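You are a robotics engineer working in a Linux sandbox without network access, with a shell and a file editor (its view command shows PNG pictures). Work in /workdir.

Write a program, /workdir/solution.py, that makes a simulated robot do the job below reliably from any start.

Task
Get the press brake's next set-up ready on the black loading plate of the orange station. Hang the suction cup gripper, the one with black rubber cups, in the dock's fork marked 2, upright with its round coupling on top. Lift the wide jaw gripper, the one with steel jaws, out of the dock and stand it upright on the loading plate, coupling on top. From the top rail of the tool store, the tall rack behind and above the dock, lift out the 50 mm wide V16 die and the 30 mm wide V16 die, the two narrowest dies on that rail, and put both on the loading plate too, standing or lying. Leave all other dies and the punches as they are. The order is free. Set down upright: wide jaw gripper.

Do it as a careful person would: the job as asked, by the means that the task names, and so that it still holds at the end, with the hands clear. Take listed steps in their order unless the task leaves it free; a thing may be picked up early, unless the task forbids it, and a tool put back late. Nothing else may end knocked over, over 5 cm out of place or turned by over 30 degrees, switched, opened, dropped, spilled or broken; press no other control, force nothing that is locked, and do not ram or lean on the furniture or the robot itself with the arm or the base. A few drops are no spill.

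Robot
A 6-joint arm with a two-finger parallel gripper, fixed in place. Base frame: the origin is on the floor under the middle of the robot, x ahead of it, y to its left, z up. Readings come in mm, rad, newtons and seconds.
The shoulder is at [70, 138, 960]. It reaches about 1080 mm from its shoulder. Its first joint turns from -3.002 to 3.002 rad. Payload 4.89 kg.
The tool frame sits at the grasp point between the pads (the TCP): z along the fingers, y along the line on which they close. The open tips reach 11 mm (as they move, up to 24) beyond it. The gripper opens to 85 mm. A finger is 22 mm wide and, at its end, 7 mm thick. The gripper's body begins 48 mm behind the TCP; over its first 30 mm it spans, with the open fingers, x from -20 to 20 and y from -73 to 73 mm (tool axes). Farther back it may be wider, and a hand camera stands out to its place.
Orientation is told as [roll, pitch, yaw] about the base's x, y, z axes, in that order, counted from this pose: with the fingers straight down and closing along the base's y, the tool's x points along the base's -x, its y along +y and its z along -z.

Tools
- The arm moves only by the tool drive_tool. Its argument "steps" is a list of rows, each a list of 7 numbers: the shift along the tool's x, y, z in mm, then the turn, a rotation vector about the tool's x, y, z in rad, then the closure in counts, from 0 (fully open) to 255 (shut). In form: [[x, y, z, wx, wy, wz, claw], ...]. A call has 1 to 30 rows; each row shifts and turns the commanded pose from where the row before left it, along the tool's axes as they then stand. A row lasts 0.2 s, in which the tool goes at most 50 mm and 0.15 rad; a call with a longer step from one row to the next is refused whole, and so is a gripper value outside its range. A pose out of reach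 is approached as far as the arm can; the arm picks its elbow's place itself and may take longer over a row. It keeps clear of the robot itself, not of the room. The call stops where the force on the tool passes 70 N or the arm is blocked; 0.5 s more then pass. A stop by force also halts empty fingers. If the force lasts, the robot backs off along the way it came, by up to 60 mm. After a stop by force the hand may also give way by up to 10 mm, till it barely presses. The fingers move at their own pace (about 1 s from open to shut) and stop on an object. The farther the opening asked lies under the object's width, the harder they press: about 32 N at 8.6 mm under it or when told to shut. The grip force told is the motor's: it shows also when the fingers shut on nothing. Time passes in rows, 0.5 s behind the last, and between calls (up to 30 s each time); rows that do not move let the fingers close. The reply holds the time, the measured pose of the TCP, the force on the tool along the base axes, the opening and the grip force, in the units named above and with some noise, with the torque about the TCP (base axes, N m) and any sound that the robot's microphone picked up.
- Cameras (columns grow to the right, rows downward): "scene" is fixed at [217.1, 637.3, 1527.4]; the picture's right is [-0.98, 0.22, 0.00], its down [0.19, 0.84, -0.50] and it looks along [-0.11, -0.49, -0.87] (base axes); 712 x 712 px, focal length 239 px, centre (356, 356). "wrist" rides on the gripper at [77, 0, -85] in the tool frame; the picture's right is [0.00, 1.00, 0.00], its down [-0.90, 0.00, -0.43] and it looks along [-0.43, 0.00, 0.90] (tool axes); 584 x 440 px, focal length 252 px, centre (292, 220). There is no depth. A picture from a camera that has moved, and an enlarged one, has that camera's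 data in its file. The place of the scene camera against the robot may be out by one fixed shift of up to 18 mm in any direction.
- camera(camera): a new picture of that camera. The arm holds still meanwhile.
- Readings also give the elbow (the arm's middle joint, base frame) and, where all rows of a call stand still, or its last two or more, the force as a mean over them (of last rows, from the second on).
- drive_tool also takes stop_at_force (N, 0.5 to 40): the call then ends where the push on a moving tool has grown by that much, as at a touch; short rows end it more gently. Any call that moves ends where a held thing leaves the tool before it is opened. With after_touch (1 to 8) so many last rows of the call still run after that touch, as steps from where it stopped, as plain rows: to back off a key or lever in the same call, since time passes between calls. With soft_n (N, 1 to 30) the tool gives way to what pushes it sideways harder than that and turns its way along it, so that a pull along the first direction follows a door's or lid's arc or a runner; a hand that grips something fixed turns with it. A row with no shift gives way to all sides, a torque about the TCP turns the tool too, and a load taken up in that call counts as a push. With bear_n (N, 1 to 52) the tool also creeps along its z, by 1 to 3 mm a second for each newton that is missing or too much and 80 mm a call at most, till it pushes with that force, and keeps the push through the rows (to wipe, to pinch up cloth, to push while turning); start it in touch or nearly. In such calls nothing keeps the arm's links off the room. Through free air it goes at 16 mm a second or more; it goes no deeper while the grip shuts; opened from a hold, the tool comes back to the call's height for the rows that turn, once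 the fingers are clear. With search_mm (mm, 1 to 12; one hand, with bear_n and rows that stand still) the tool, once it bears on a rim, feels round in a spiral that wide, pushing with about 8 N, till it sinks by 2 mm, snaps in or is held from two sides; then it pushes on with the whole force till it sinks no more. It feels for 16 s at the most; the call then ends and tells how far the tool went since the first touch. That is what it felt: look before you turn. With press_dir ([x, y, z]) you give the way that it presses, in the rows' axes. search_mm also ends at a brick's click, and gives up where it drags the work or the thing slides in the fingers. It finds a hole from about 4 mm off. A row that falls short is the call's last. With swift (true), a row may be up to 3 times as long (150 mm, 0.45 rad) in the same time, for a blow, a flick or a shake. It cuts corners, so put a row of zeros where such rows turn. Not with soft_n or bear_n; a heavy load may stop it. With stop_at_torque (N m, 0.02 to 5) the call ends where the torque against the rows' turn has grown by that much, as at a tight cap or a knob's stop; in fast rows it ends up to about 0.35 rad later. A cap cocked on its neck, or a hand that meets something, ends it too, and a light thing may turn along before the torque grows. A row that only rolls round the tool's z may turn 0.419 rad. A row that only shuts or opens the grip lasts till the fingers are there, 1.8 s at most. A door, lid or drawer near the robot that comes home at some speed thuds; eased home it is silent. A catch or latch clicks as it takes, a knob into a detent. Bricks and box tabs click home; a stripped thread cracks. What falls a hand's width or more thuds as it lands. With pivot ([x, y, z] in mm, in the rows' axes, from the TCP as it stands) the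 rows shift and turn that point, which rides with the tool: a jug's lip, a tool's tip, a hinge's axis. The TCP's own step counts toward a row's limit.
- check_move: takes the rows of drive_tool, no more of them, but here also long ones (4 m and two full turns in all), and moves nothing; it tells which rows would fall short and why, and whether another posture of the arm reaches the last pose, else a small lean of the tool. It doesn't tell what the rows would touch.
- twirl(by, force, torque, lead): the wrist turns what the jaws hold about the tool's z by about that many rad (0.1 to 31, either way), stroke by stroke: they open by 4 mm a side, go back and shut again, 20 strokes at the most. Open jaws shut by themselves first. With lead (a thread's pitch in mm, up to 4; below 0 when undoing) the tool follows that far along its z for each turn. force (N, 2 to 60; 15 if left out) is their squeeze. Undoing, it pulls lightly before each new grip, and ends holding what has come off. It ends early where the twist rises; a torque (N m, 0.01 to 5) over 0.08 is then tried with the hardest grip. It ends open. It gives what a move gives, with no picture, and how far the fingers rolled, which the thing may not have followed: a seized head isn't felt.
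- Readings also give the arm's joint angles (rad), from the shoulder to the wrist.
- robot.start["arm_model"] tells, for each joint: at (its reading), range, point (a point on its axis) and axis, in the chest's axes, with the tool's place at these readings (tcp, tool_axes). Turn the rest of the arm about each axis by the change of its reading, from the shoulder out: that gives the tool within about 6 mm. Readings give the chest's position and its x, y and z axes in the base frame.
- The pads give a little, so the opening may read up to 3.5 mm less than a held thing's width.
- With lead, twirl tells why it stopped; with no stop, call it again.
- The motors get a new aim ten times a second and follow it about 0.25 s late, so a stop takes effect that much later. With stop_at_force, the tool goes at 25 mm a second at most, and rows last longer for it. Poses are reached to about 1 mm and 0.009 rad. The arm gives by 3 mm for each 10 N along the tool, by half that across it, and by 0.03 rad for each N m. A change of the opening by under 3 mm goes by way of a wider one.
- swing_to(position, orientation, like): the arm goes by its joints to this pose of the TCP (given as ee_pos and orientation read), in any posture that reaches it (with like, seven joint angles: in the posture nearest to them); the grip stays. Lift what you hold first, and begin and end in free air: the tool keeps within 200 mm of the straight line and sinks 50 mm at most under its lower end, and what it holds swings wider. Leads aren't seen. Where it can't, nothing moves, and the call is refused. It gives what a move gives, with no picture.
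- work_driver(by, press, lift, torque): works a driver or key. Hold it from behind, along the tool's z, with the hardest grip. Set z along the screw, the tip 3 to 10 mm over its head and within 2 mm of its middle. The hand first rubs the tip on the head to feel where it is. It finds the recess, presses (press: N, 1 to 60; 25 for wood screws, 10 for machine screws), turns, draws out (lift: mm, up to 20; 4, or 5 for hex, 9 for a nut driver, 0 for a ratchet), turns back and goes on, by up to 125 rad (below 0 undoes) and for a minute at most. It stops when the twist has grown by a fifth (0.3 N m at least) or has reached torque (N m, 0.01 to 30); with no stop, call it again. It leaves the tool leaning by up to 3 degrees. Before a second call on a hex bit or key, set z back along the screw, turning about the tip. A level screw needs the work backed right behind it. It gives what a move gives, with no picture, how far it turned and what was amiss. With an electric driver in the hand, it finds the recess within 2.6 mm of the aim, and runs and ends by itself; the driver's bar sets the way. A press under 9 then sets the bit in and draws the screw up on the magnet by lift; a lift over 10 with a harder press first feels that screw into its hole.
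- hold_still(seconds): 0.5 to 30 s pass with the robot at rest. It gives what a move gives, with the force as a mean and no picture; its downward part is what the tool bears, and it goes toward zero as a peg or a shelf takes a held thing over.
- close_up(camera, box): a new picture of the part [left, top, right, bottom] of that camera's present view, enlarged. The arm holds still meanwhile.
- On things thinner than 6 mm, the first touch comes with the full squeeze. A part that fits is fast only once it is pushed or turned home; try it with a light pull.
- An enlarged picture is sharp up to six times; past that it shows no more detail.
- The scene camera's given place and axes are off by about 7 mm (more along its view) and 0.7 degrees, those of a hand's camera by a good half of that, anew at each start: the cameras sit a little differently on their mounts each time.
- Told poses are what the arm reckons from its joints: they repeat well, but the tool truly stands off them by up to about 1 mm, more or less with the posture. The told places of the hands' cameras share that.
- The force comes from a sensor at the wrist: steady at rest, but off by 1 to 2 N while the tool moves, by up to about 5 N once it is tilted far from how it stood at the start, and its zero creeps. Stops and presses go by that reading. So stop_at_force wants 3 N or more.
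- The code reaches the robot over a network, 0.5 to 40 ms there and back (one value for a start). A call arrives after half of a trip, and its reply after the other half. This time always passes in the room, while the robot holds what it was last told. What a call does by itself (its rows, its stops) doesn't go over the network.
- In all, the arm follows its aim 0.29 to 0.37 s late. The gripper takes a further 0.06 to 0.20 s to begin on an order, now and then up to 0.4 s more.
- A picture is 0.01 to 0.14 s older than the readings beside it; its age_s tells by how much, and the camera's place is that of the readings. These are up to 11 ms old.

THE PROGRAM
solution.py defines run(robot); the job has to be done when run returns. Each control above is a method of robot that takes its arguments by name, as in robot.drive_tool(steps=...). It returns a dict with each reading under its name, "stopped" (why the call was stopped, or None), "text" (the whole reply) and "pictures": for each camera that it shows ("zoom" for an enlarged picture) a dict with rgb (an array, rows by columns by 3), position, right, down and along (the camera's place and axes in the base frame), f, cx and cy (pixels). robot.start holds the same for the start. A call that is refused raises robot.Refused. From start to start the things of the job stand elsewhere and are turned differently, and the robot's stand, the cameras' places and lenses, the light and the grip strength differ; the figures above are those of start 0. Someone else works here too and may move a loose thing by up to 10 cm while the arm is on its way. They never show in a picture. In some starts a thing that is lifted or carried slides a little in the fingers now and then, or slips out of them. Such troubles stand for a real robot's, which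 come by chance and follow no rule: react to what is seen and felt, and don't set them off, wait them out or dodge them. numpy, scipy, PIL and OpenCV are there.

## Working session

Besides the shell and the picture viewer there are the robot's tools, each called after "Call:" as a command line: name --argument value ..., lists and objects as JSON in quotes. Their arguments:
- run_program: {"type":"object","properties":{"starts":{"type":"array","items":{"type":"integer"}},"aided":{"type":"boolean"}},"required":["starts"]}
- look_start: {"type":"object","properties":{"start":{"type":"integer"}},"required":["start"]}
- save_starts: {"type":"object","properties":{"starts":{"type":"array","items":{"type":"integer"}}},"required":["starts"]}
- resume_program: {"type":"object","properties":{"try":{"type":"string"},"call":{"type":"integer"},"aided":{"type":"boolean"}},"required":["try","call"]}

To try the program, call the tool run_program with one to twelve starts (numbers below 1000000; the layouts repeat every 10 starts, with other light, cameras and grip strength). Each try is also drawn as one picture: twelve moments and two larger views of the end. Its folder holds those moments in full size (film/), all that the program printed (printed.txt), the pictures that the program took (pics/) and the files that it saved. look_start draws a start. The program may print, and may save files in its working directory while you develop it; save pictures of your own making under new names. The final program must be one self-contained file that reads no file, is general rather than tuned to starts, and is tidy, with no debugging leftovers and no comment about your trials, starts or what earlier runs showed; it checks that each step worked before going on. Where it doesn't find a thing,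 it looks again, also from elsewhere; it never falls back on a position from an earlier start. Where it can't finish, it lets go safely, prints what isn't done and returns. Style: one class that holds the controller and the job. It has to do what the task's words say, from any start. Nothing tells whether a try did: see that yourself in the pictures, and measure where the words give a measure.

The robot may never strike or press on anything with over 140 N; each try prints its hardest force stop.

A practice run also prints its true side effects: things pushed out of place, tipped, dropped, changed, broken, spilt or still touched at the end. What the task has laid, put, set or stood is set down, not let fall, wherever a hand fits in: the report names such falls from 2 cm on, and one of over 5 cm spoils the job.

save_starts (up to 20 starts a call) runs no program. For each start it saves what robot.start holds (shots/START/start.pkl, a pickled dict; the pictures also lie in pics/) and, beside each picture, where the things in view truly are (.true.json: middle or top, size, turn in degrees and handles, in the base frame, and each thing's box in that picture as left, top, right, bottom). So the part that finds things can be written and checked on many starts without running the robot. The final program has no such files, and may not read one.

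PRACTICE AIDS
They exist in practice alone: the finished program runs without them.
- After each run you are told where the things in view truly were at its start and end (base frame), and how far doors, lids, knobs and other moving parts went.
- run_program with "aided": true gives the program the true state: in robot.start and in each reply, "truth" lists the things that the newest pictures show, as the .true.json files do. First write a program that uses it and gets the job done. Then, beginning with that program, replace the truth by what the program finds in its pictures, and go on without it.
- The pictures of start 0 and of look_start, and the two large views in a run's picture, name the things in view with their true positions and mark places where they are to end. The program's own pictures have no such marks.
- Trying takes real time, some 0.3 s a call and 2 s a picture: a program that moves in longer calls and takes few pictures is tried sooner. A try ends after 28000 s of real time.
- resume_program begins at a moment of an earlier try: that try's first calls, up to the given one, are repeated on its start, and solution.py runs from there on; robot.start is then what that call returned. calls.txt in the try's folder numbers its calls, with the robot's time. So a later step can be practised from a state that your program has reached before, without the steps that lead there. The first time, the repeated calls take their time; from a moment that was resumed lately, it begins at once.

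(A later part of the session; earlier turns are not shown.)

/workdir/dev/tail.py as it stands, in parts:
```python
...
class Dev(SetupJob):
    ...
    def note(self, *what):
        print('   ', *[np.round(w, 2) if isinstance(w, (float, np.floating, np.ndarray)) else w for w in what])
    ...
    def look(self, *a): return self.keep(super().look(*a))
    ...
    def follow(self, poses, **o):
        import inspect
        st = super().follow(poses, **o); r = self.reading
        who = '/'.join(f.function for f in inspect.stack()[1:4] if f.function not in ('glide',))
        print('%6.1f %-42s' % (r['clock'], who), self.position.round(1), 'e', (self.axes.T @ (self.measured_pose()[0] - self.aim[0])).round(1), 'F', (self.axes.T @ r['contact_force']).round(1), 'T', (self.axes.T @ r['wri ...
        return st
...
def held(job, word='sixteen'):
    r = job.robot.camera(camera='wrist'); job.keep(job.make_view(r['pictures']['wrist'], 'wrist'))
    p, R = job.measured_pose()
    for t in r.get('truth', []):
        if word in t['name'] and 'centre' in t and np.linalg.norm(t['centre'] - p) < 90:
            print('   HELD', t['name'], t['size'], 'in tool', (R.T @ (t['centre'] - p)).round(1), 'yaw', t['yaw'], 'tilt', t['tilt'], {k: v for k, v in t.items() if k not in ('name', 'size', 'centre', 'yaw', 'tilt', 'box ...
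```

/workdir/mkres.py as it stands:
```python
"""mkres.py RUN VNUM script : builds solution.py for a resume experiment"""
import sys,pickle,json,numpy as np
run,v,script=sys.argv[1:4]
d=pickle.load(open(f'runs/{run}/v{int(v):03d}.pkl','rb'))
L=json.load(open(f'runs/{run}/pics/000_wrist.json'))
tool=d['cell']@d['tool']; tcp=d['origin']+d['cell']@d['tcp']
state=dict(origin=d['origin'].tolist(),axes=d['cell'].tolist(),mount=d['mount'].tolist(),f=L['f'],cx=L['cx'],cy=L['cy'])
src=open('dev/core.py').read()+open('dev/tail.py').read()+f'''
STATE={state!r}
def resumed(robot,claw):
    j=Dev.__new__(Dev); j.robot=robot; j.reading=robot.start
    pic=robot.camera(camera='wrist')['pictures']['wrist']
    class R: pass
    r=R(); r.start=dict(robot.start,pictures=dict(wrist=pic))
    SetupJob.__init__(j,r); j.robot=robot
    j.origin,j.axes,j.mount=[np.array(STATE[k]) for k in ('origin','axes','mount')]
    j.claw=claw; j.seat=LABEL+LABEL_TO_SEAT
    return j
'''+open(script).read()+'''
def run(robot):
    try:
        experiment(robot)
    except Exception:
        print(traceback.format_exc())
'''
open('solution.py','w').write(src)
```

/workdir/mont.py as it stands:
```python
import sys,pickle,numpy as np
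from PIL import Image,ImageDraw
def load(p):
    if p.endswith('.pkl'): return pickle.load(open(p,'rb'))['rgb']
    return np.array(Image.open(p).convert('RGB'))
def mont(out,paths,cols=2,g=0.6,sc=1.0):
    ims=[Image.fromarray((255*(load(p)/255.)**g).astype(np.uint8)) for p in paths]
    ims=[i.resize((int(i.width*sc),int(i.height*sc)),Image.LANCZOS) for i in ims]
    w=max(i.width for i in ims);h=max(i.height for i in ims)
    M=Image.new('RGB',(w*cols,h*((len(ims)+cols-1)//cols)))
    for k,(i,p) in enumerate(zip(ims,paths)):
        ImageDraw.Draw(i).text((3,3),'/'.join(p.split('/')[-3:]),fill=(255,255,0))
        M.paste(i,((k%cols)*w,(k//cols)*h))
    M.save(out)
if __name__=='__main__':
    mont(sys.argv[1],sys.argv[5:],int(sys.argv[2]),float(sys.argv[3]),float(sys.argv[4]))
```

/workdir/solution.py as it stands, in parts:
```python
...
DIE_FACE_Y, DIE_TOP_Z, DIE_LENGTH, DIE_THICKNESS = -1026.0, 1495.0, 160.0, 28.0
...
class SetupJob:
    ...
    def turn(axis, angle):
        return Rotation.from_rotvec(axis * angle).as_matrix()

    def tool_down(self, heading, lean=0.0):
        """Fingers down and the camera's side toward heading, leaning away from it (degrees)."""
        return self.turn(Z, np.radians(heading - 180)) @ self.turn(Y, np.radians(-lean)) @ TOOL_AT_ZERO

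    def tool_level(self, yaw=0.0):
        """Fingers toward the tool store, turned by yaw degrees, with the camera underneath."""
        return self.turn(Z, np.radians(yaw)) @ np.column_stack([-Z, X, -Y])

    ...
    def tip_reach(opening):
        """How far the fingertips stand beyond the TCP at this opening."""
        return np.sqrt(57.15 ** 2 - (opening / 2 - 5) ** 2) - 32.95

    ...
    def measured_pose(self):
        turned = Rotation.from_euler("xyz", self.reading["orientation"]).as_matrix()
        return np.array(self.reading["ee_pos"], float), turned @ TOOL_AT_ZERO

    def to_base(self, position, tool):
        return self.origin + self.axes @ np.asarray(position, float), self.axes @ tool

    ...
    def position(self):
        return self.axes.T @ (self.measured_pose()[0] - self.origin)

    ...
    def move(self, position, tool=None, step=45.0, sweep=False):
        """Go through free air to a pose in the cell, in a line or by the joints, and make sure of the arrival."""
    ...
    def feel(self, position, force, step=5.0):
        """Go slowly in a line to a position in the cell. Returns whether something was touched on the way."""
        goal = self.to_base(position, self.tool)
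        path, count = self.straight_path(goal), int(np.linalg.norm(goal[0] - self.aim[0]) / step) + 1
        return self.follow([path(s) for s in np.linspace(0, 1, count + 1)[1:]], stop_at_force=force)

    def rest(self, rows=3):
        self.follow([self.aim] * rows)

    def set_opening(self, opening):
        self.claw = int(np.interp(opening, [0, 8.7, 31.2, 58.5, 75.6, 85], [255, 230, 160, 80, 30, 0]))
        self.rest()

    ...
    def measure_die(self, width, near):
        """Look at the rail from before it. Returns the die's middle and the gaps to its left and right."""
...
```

View /workdir/v/a.png

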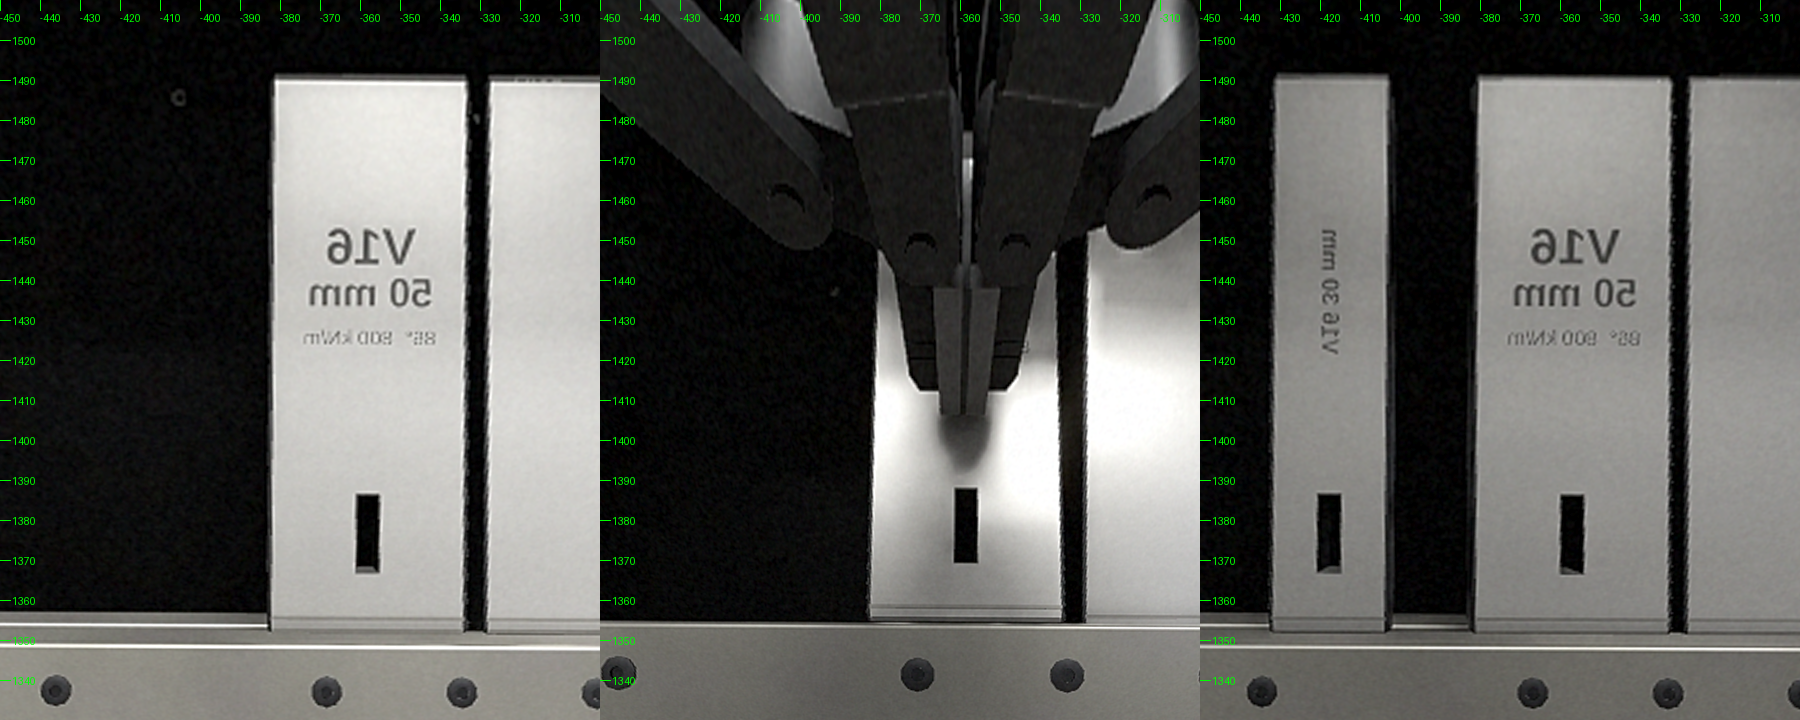

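```bash
cd /workdir; cat > dev/x1.py <<'EOF'
def push(j,x,distance,P=6):
    tool=j.tool_level(-45)@j.turn(Z,-np.pi/2); j.set_opening(0); print(tool.round(2))
    corner=tool@[-11,0,j.tip_reach(0)]
    start=np.array([x+6,DIE_FACE_Y,DIE_TOP_Z-116])-corner
    j.move(start+70*Y,tool,sweep=True); j.move(start+10*Y,step=20); j.rest(4); print(j.reading['joint angles'])
    base=j.axes.T@j.reading['mean force']; print('base',base)
    j.feel(start-8*Y,3,step=1.0); print('touch',j.position+corner)
    along,press=tool.T@-X,[float(v) for v in tool.T@-Y]
    for stride in [0.0]+[0.15]*4+[0.5]*10:
        rows=[[*map(float,stride*along),0,0,0,j.claw]]*20
        j.reading=j.robot.drive_tool(steps=rows if stride else rows[:5],bear_n=float(np.clip(base[1]+P,1,52)),press_dir=press)
        j.note('slide',j.position+corner,j.axes.T@j.reading['contact_force']-base,j.reading['stopped'])
        if j.reading['stopped'] or start[0]-j.position[0]>distance+6: break
    j.aim=j.measured_pose()[0],j.aim[1]; j.look()
    j.move(j.position+20*Y+3*X,step=10); j.move(j.position+50*Y)
def experiment(robot):
    j=resumed(robot,0)
    push(j,-356,24)
    j.set_opening(85)
    m,l,r=j.measure_die(50,-370)
    if r<18: return
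    grasp=np.array([m,DIE_FACE_Y-DIE_THICKNESS+j.tip_reach(50),1419])
    j.set_opening(59); j.move(grasp+40*Y); j.feel(grasp,5); j.set_opening(0); held(j)
    piv=np.array([m-25,grasp[1],1357]); T=j.tool_level()
    def rolled(a,lift=0):
        R=j.turn(Y,-np.radians(a)); return j.to_base(piv+R@(grasp-piv)+lift*Z,R@T)
    j.follow([rolled(a) for a in np.linspace(0,35,21)[1:]],stop_at_force=30); held(j)
    j.follow([rolled(35,h) for h in np.linspace(0,36,13)[1:]],stop_at_force=30); held(j)
    j.move(j.position+130*Y,step=20); held(j)
    j.move([-380,-850,1430],j.turn(Y,-np.radians(90))@T,step=25); held(j); print(j.reading['joint angles'])
EOF
python3 mkres.py 018_start30 19 dev/x1.py; sed -i "s/if word in t\['name'\] and 'centre' in t and np.linalg.norm(t\['centre'\] - p) < 90/if word in t['name'] and 'centre' in t and np.linalg.norm(t['centre'] - p) < 50/" dev/tail.py solution.py
```

```text
(no output)
```

Call:
resume_program --try "018_start30" --call 87 --aided true

```text
start 30: the program ran to its end; ended at 224 s after 19 calls; force stops 2, the hardest at 206 N; side effects: none; picture: runs/029_start30/film.png
truly, at the start (base frame, mm): suction cup gripper middle [244.0, 607.0, 867.0], turned -162.0 degrees; second gripper fork top [443.0, -98.0, 668.0], turned -135.0 degrees; wide jaw gripper middle [549.0, 9.0, 735.0], turned -135.0 degrees; black loading plate top [170.0, 608.0, 800.0], turned -135.0 degrees; vee-sixteen die middle [654.0, -379.0, 1415.0], turned -135.0 degrees; vee-sixteen die middle [611.0, -421.0, 1415.0], turned -135.0 degrees
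truly, at the end (base frame, mm): suction cup gripper middle [443.0, -96.0, 735.0], turned 135.0 degrees; second gripper fork top [443.0, -98.0, 668.0], turned -135.0 degrees; wide jaw gripper middle [549.0, 9.0, 735.0], turned -135.0 degrees; black loading plate top [170.0, 608.0, 800.0], turned -135.0 degrees; vee-sixteen die middle [654.0, -379.0, 1415.0], turned -135.0 degrees; vee-sixteen die middle [226.0, 625.0, 814.0], turned 45.0 degrees; vee-sixteen die middle [709.0, -324.0, 1415.0], turned -135.0 degrees; vee-sixteen die middle [781.0, -251.0, 1415.0], turned -135.0 degrees; gooseneck punch middle [499.0, -518.0, 1415.0], turned -135.0 degrees; vee-twenty die middle [654.0, -378.0, 1151.0], turned -135.0 degrees; vee-twenty die middle [630.0, -403.0, 1151.0], turned -135.0 degrees; vee-twenty die middle [612.0, -421.0, 1151.0], turned -135.0 degrees; vee-twenty die middle [709.0, -323.0, 1151.0], turned -135.0 degrees; vee-twenty die middle [590.0, -442.0, 1151.0], turned -135.0 degrees; vee-twenty die middle [573.0, -460.0, 1151.0], turned -135.0 degrees; vee-twenty die middle [557.0, -476.0, 1151.0], turned -135.0 degrees
2  0.16 -0.22] w 0.0 18.8  
 180.0 rest/push/experiment                       [-341.4 -991.5 1379.3] e [-0.6 -0.3  0.3] F [ 2.8  0.7 -1. ] T [-0.04  0.17 -0.25] w 0.0 19.3  
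[-0.394, 0.417, 0.0, 1.323, 3.3, 2.744, -1.557]
base [ 2.81  0.78 -1.  ]
 185.2 feel/push/experiment                       [-338.8 -993.8 1394.4] e [0. 0. 0.] F [ 3.5 -0.2 -0.9] T [-0.03  0.18 -0.39] w 0.0 19.7 stopped in row 18: the arm was blocked (forearm on something 
touch [ -347.94 -1018.54  1394.39]
    slide [ -347.82 -1027.17  1394.59] [-0.4   0.49  0.1 ] None
    slide [ -348.68 -1030.27  1395.99] [3.78 4.65 2.1 ] None
    slide [ -352.   -1030.9   1395.19] [4.2  4.23 1.9 ] None
    slide [ -353.7  -1031.04  1394.79] [4.49 6.35 1.3 ] None
    slide [ -357.45 -1031.1   1395.09] [ 4.71  7.69 -0.9 ] None
    slide [ -367.98 -1031.    1395.09] [5.13 6.84 0.9 ] None
    slide [ -380.64 -1030.9   1394.69] [4.2  4.65 0.3 ] None
  pic 1 wrist 252
 216.5 move/push                                  [-370.2 -988.1 1394.2] e [-1.8 -2.  -0.5] F [ 3.2 -0.4  0. ] T [ 0.08  0.09 -0.36] w 0.0 19.4  
 218.1 move/push                                  [-367.9 -986.2 1395. ] e [0.5 0.  0.3] F [ 3.5 -0.  -0.3] T [ 0.04  0.08 -0.36] w 0.0 19.0  
 219.9 move/push                                  [-368.1 -936.4 1394.3] e [-0.2 -0.2 -0.7] F [ 3.5 -0.5 -0.1] T [ 0.03  0.1  -0.4 ] w 0.0 19.1  
 223.5 rest/set_opening/experiment                [-350.3 -985.9 1405.1] e [0. 0. 0.] F [-30.2 -49.3  81.6] T [-0.46 -4.22 -3.23] w 74.1 0.1 stopped in row 3: the force on the tool passed its limit at  
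 224.0 move/measure_die                           [-353.7 -997.7 1411.1] e [0. 0. 0.] F [-45.4  70.8  41.2] T [ 5.35 -0.8   2.2 ] w 77.3 0.0 stopped in row 1: the force on the tool passed its limit at  
Traceback (most recent call last):
  File "solution.py", line 742, in run
    experiment(robot)
    ~~~~~~~~~~^^^^^^^
  File "solution.py", line 728, in experiment
    m,l,r=j.measure_die(50,-370)
          ~~~~~~~~~~~~~^^^^^^^^^
  File "solution.py", line 582, in measure_die
    self.move([x, RACK_FRONT_Y, DIE_LIFT_Z], self.tool_level(), sweep=True)
    ~~~~~~~~~^^^^^^^^^^^^^^^^^^^^^^^^^^^^^^^^^^^^^^^^^^^^^^^^^^^^^^^^^^^^^^
  File "solution.py", line 164, in move
    raise RuntimeError(f"a move was stopped: {self.reading['stopped']}")
RuntimeError: a move was stopped: stopped in row 1: the force on the tool passed its limit at 175 N (the readings are from after the stop); the commanded pose is now the measured one
```

```bash
cd /workdir; grep "slide\|touch\|base\|dies\|HELD\|^\[" runs/029_start30/printed.txt | cut -c1-150; python3 mont.py v/a.png 4 0.6 0.6 runs/029_start30/v00*.pkl
```

```text
[[-0.71  0.   -0.71]
[-0.394, 0.417, 0.0, 1.323, 3.3, 2.744, -1.557]
base [ 2.81  0.78 -1.  ]
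touch [ -347.94 -1018.54  1394.39]
    slide [ -347.82 -1027.17  1394.59] [-0.4   0.49  0.1 ] None
    slide [ -348.68 -1030.27  1395.99] [3.78 4.65 2.1 ] None
    slide [ -352.   -1030.9   1395.19] [4.2  4.23 1.9 ] None
    slide [ -353.7  -1031.04  1394.79] [4.49 6.35 1.3 ] None
    slide [ -357.45 -1031.1   1395.09] [ 4.71  7.69 -0.9 ] None
    slide [ -367.98 -1031.    1395.09] [5.13 6.84 0.9 ] None
    slide [ -380.64 -1030.9   1394.69] [4.2  4.65 0.3 ] None
```

View /workdir/v/a.png

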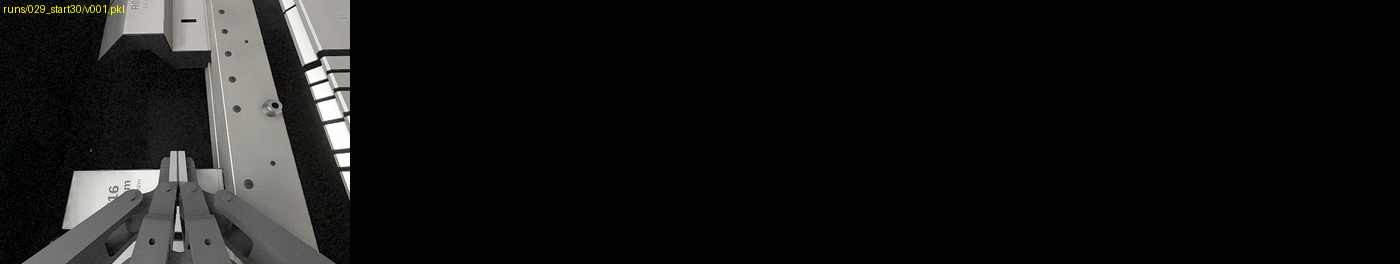

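```bash
cd /workdir; cut -c1-24,50-250 runs/029_start30/printed.txt | head -14; cat runs/029_start30/calls.txt | tail -20; ls runs/029_start30/film
```

```text
 172.2 rest/set_opening/ [-390.1 -899.7 1459.2] e [-0.1 -0.1  0. ] F [3.3 0.1 0.4] T [ 0.11  0.08 -0.46] w 0.0 19.6  
[[-0.71  0.   -0.71]
 [ 0.71 -0.   -0.71]
 [-0.   -1.    0.  ]]
 176.4 move/push         [-340.6 -931.4 1379.1] e [ 0.2 -0.2  0.1] F [ 3.3  0.2 -1. ] T [-0.07  0.2  -0.31] w 0.0 19.4  
 178.6 move/push         [-341.4 -991.5 1379.3] e [-0.6 -0.3  0.3] F [ 3.   1.1 -0.8] T [-0.02  0.16 -0.22] w 0.0 18.8  
 180.0 rest/push/experim [-341.4 -991.5 1379.3] e [-0.6 -0.3  0.3] F [ 2.8  0.7 -1. ] T [-0.04  0.17 -0.25] w 0.0 19.3  
[-0.394, 0.417, 0.0, 1.3
base [ 2.81  0.78 -1.  ]
 185.2 feel/push/experim [-338.8 -993.8 1394.4] e [0. 0. 0.] F [ 3.5 -0.2 -0.9] T [-0.03  0.18 -0.39] w 0.0 19.7 stopped in row 18: the arm was blocked (forearm on something 
touch [ -347.94 -1018.54
    slide [ -347.82 -10249  0.1 ] None
    slide [ -348.68 -103 2.1 ] None
    slide [ -352.   -103 1.9 ] None
87 169.7 s close_up
88 169.7 s camera
89 172.2 s drive_tool
90 176.4 s drive_tool
91 178.6 s drive_tool
92 180.0 s drive_tool
93 185.2 s drive_tool
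94 186.8 s drive_tool
95 191.4 s drive_tool
96 196.0 s drive_tool
97 200.7 s drive_tool
98 205.3 s drive_tool
99 209.9 s drive_tool
100 214.5 s drive_tool
101 214.5 s camera
102 216.5 s drive_tool
103 218.1 s drive_tool
104 219.9 s drive_tool
105 223.5 s drive_tool
106 224.0 s drive_tool
00_170s.png
01_170s.png
02_180s.png
03_180s.png
04_191s.png
05_191s.png
06_205s.png
07_205s.png
08_217s.png
09_217s.png
10_224s.png
11_224s.png
```

View /workdir/runs/029_start30/film.png

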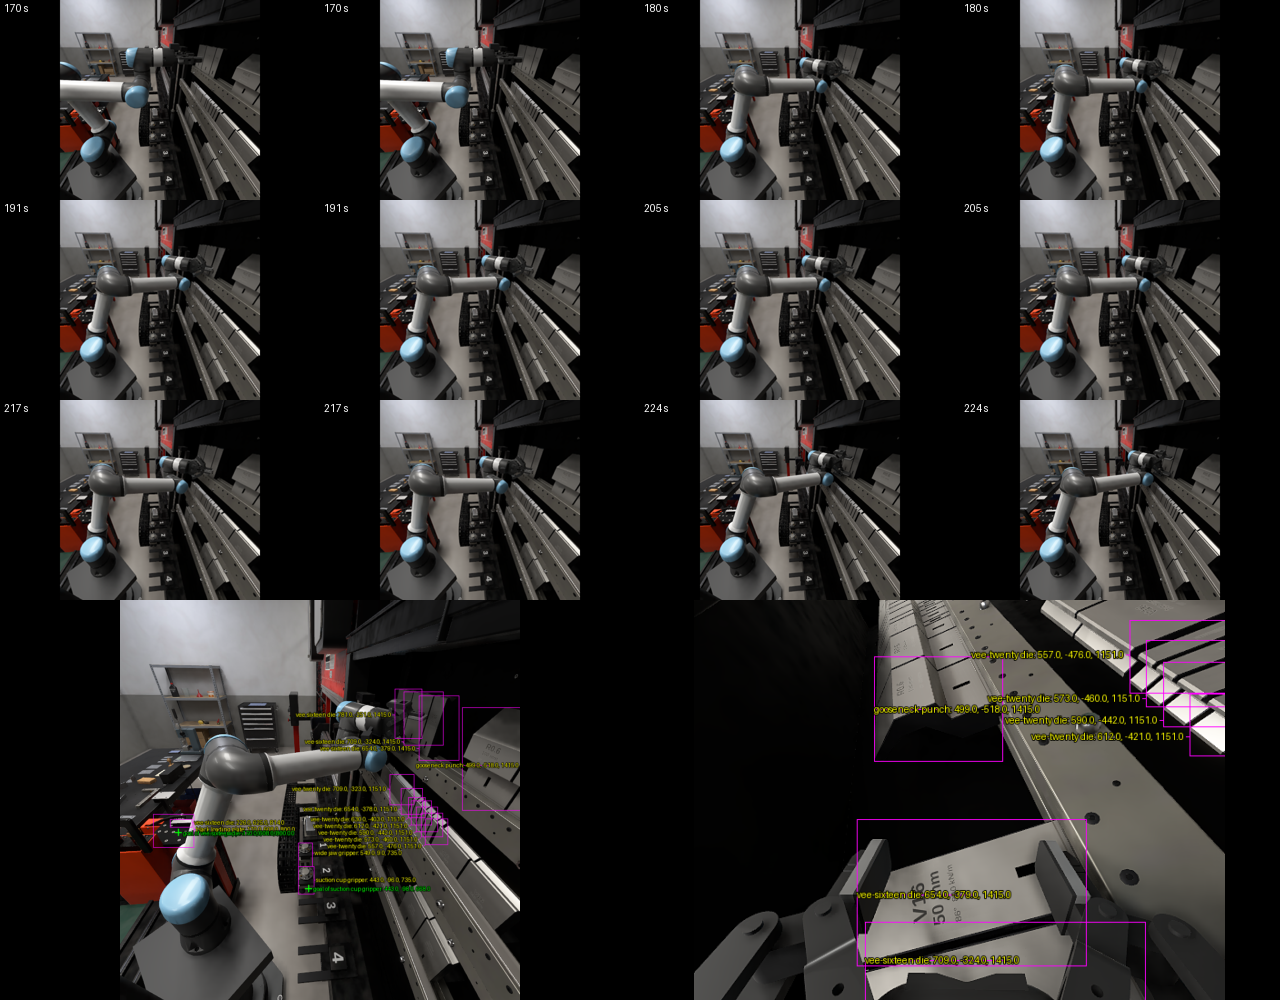

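```bash
cd /workdir; cat > dev/x1.py <<'EOF'
def experiment(robot):
    j=resumed(robot,0); m=-388.5
    grasp=np.array([m,DIE_FACE_Y-DIE_THICKNESS+j.tip_reach(50),1419])
    j.set_opening(59); j.move(grasp+40*Y); j.feel(grasp,5); j.set_opening(0); held(j)
    piv=np.array([m-25,grasp[1],1357]); T=j.tool_level()
    def rolled(a,lift=0):
        R=j.turn(Y,-np.radians(a)); return j.to_base(piv+R@(grasp-piv)+lift*Z,R@T)
    if j.follow([rolled(a) for a in np.linspace(0,35,21)[1:]],stop_at_force=30): return
    held(j)
    if j.follow([rolled(35,h) for h in np.linspace(0,36,13)[1:]],stop_at_force=30): return
    held(j)
    j.move(j.position+130*Y,step=20); held(j)
    j.move([-380,-850,1430],j.turn(Y,-np.radians(80))@T,step=25); held(j); print(j.reading['joint angles'])
    j.move([-330,-700,1300],j.turn(X,np.radians(45))@j.turn(Y,-np.radians(90))@T,step=25,sweep=True); held(j); print(j.reading['joint angles'])
    j.move([-48,-60,1100],j.turn(Y,-np.radians(45))@j.tool_down(90),step=25,sweep=True); held(j); print(j.reading['joint angles'])
    j.move([-48,-24,1000],j.tool_down(90),step=15,sweep=True); held(j)
    j.move([-48,-24,880],step=15); held(j)
    j.feel([-48,-24,810],20,step=2); held(j); j.set_opening(59); j.move([-48,-24,900],step=15); j.look()
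EOF
python3 mkres.py 018_start30 20 dev/x1.py; sed -i "s/\[:60\]/[:110]/" dev/tail.py solution.py
```

```text
(no output)
```

Call:
resume_program --try "018_start30" --call 104 --aided true

```text
start 30: the program ran to its end; ended at 270 s after 30 calls; force stops 0; side effects: none; picture: runs/030_start30/film.png
truly, at the start (base frame, mm): suction cup gripper middle [244.0, 607.0, 867.0], turned -162.0 degrees; second gripper fork top [443.0, -98.0, 668.0], turned -135.0 degrees; wide jaw gripper middle [549.0, 9.0, 735.0], turned -135.0 degrees; black loading plate top [170.0, 608.0, 800.0], turned -135.0 degrees; vee-sixteen die middle [654.0, -379.0, 1415.0], turned -135.0 degrees; vee-sixteen die middle [611.0, -421.0, 1415.0], turned -135.0 degrees
truly, at the end (base frame, mm): suction cup gripper middle [443.0, -96.0, 735.0], turned 135.0 degrees; second gripper fork top [443.0, -98.0, 668.0], turned -135.0 degrees; wide jaw gripper middle [549.0, 9.0, 735.0], turned -135.0 degrees; black loading plate top [170.0, 608.0, 800.0], turned -135.0 degrees; vee-sixteen die middle [147.0, 562.0, 814.0], turned -135.0 degrees; vee-sixteen die middle [226.0, 625.0, 814.0], turned 45.0 degrees; thickness feeler arm middle [160.0, 748.0, 808.0], turned to -0.0 degrees (shut 0.0, open 40.0)
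truly, parts that move: thickness feeler arm turns from 0 (shut) to 40 (open) degrees: -0 at the start, -0 to -0 on the way, -0 at the end
   HELD vee-sixteen die [50.0, 28.0, 160.0] in tool [4.2 0.6 7.7] yaw -136.0 tilt 35 {'foot_top_z': [1374.0, 1533.0]}
 235.3 move/experiment                            [-379.7 -850.2 1430.1] e [ 0.3 -0.2  0.1] F [  3.1   0.6 -14.8] T [ 0.28  0.08 -0.43] w 49.9 23.5  
  pic 5 wrist 252
   HELD vee-sixteen die [50.0, 28.0, 160.0] in tool [5.2 0.4 7.7] yaw -135.0 tilt 80 {'foot_top_z': [1393.0, 1470.0]}
[-0.815, -0.335, 0.0, 1.981, 3.215, 1.538, 1.396]
 238.9 move/experiment                            [-328.9 -699.3 1300.7] e [1.1 0.7 0.7] F [  0.8  -0.  -15. ] T [ 0.19  0.12 -0.06] w 49.9 23.2  
  pic 6 wrist 252
   HELD vee-sixteen die [50.0, 28.0, 160.0] in tool [5.7 1.3 7.1] yaw 135.0 tilt 90 {'foot_top_z': [1270.0, 1325.0]}
[-0.562, -0.604, 0.0, 1.929, 2.093, 1.723, 1.731]
 248.8 move/experiment                            [ -45.1  -58.5 1102.9] e [2.9 1.5 2.9] F [  0.9  -0.4 -16.2] T [0.03 0.1  0.05] w 49.9 23.2  
 250.5 move/experiment                            [ -48.2  -60.2 1101. ] e [-0.2 -0.2  1. ] F [  0.8  -1.  -15.7] T [0.08 0.15 0.13] w 49.9 23.7  
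  pic 7 wrist 252
   HELD vee-sixteen die [50.0, 28.0, 160.0] in tool [5.6 1.  7.3] yaw -135.0 tilt 90 {'foot_top_z': [1070.0, 1126.0]}
[1.251, -0.087, 0.0, 2.126, 2.77, 1.895, 1.915]
 254.1 move/experiment                            [ -47.6  -24.  1001.1] e [ 0.4 -0.   1.1] F [  0.6  -1.2 -16.6] T [0.16 0.06 0.01] w 49.9 24.3  
  pic 8 wrist 252
   HELD vee-sixteen die [50.0, 28.0, 160.0] in tool [5.4 0.5 7.5] yaw -135.0 tilt 90 {'foot_top_z': [981.0, 1010.0]}
 257.1 move/experiment                            [-47.7 -24.1 881.1] e [ 0.3 -0.1  1.1] F [  0.3  -0.6 -15.6] T [0.06 0.02 0.  ] w 49.9 23.7  
  pic 9 wrist 252
   HELD vee-sixteen die [50.0, 28.0, 160.0] in tool [5.5 0.5 7.5] yaw -135.0 tilt 90 {'foot_top_z': [860.0, 889.0]}
 265.9 feel/experiment/run                        [-47.4 -23.3 820.4] e [0. 0. 0.] F [  0.3  -0.7 -15.2] T [0.04 0.01 0.  ] w 49.9 23.7 stopped in row 6: the force on the tool changed by as much as was asked; the commanded pose now lies on the ro 
  pic 10 wrist 252
   HELD vee-sixteen die [50.0, 28.0, 160.0] in tool [5.4 0.9 7.8] yaw -135.0 tilt 90 {'foot_top_z': [800.0, 828.0]}
 267.5 rest/set_opening/experiment                [-47.3 -23.2 820.4] e [0.1 0.1 0. ] F [ 0.6 -0.2  0.1] T [0.05 0.06 0.  ] w 58.9 0.2  
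 270.1 move/experiment                            [-47.9 -24.7 899.8] e [ 0.1 -0.7 -0.2] F [ 0.3 -0.1 -0.8] T [0.04 0.02 0.01] w 58.9 0.0  
  pic 11 wrist 252
```

```bash
cd /workdir; grep -v "pic " runs/030_start30/printed.txt | sed 's/vee-sixteen die.*in tool//; s/  */ /g' | cut -c1-170
```

```text
 216.1 rest/set_opening/experiment [-356.8 -899.8 1460.1] e [0. 0. 0.] F [3.4 0.1 0.3] T [ 0.11 0.07 -0.45] w 59.1 0.0 
 218.1 move/experiment [-388.4 -993.3 1418.2] e [ 0.1 0.2 -0.8] F [3.5 0.2 0.8] T [ 0.2 0.07 -0.5 ] w 59.1 0.0 
 220.6 feel/experiment/run [ -388.8 -1032.6 1418.2] e [-0.3 0.8 -0.8] F [ 3.7 0.4 -0.1] T [ 0.06 0.08 -0.53] w 59.1 0.1 
 222.2 rest/set_opening/experiment [ -388.1 -1033.2 1418.2] e [ 0.4 0.2 -0.8] F [3.5 0.8 0.6] T [ 0.18 0.14 -0.29] w 49.9 23.8 
 HELD [4.6 0.5 8.4] yaw -135.0 tilt 0 {'foot_top_z': [1335.0, 1495.0]}
 226.8 experiment/run/<module> [ -429.6 -1032.7 1420.8] e [-1. 0.7 -1.3] F [-0.8 0.7 -0.1] T [-0.04 0.08 -0.4 ] w 49.9 24.0 
 HELD [5.2 0.1 8.1] yaw -136.0 tilt 35 {'foot_top_z': [1339.0, 1498.0]}
 229.8 experiment/run/<module> [ -428.9 -1034.2 1456.6] e [-0.4 -0.8 -1.5] F [ 2.5 0.1 -15.9] T [ 0.14 0.1 -0.36] w 49.9 24.2 
 HELD [5. 0.3 7.4] yaw -136.0 tilt 35 {'foot_top_z': [1374.0, 1534.0]}
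 232.6 move/experiment [-429.1 -904.4 1455.7] e [-0.2 -0.2 -0.9] F [ 2.8 -0.1 -14.9] T [ 0.3 0.08 -0.38] w 49.9 24.2 
 HELD [4.2 0.6 7.7] yaw -136.0 tilt 35 {'foot_top_z': [1374.0, 1533.0]}
 235.3 move/experiment [-379.7 -850.2 1430.1] e [ 0.3 -0.2 0.1] F [ 3.1 0.6 -14.8] T [ 0.28 0.08 -0.43] w 49.9 23.5 
 HELD [5.2 0.4 7.7] yaw -135.0 tilt 80 {'foot_top_z': [1393.0, 1470.0]}
[-0.815, -0.335, 0.0, 1.981, 3.215, 1.538, 1.396]
 238.9 move/experiment [-328.9 -699.3 1300.7] e [1.1 0.7 0.7] F [ 0.8 -0. -15. ] T [ 0.19 0.12 -0.06] w 49.9 23.2 
 HELD [5.7 1.3 7.1] yaw 135.0 tilt 90 {'foot_top_z': [1270.0, 1325.0]}
[-0.562, -0.604, 0.0, 1.929, 2.093, 1.723, 1.731]
 248.8 move/experiment [ -45.1 -58.5 1102.9] e [2.9 1.5 2.9] F [ 0.9 -0.4 -16.2] T [0.03 0.1 0.05] w 49.9 23.2 
 250.5 move/experiment [ -48.2 -60.2 1101. ] e [-0.2 -0.2 1. ] F [ 0.8 -1. -15.7] T [0.08 0.15 0.13] w 49.9 23.7 
 HELD [5.6 1. 7.3] yaw -135.0 tilt 90 {'foot_top_z': [1070.0, 1126.0]}
[1.251, -0.087, 0.0, 2.126, 2.77, 1.895, 1.915]
 254.1 move/experiment [ -47.6 -24. 1001.1] e [ 0.4 -0. 1.1] F [ 0.6 -1.2 -16.6] T [0.16 0.06 0.01] w 49.9 24.3 
 HELD [5.4 0.5 7.5] yaw -135.0 tilt 90 {'foot_top_z': [981.0, 1010.0]}
 257.1 move/experiment [-47.7 -24.1 881.1] e [ 0.3 -0.1 1.1] F [ 0.3 -0.6 -15.6] T [0.06 0.02 0. ] w 49.9 23.7 
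 HELD [5.5 0.5 7.5] yaw -135.0 tilt 90 {'foot_top_z': [860.0, 889.0]}
 265.9 feel/experiment/run [-47.4 -23.3 820.4] e [0. 0. 0.] F [ 0.3 -0.7 -15.2] T [0.04 0.01 0. ] w 49.9 23.7 stopped in row 6: the force on the tool changed by as much a
 HELD [5.4 0.9 7.8] yaw -135.0 tilt 90 {'foot_top_z': [800.0, 828.0]}
 267.5 rest/set_opening/experiment [-47.3 -23.2 820.4] e [0.1 0.1 0. ] F [ 0.6 -0.2 0.1] T [0.05 0.06 0. ] w 58.9 0.2 
 270.1 move/experiment [-47.9 -24.7 899.8] e [ 0.1 -0.7 -0.2] F [ 0.3 -0.1 -0.8] T [0.04 0.02 0.01] w 58.9 0.0 
```

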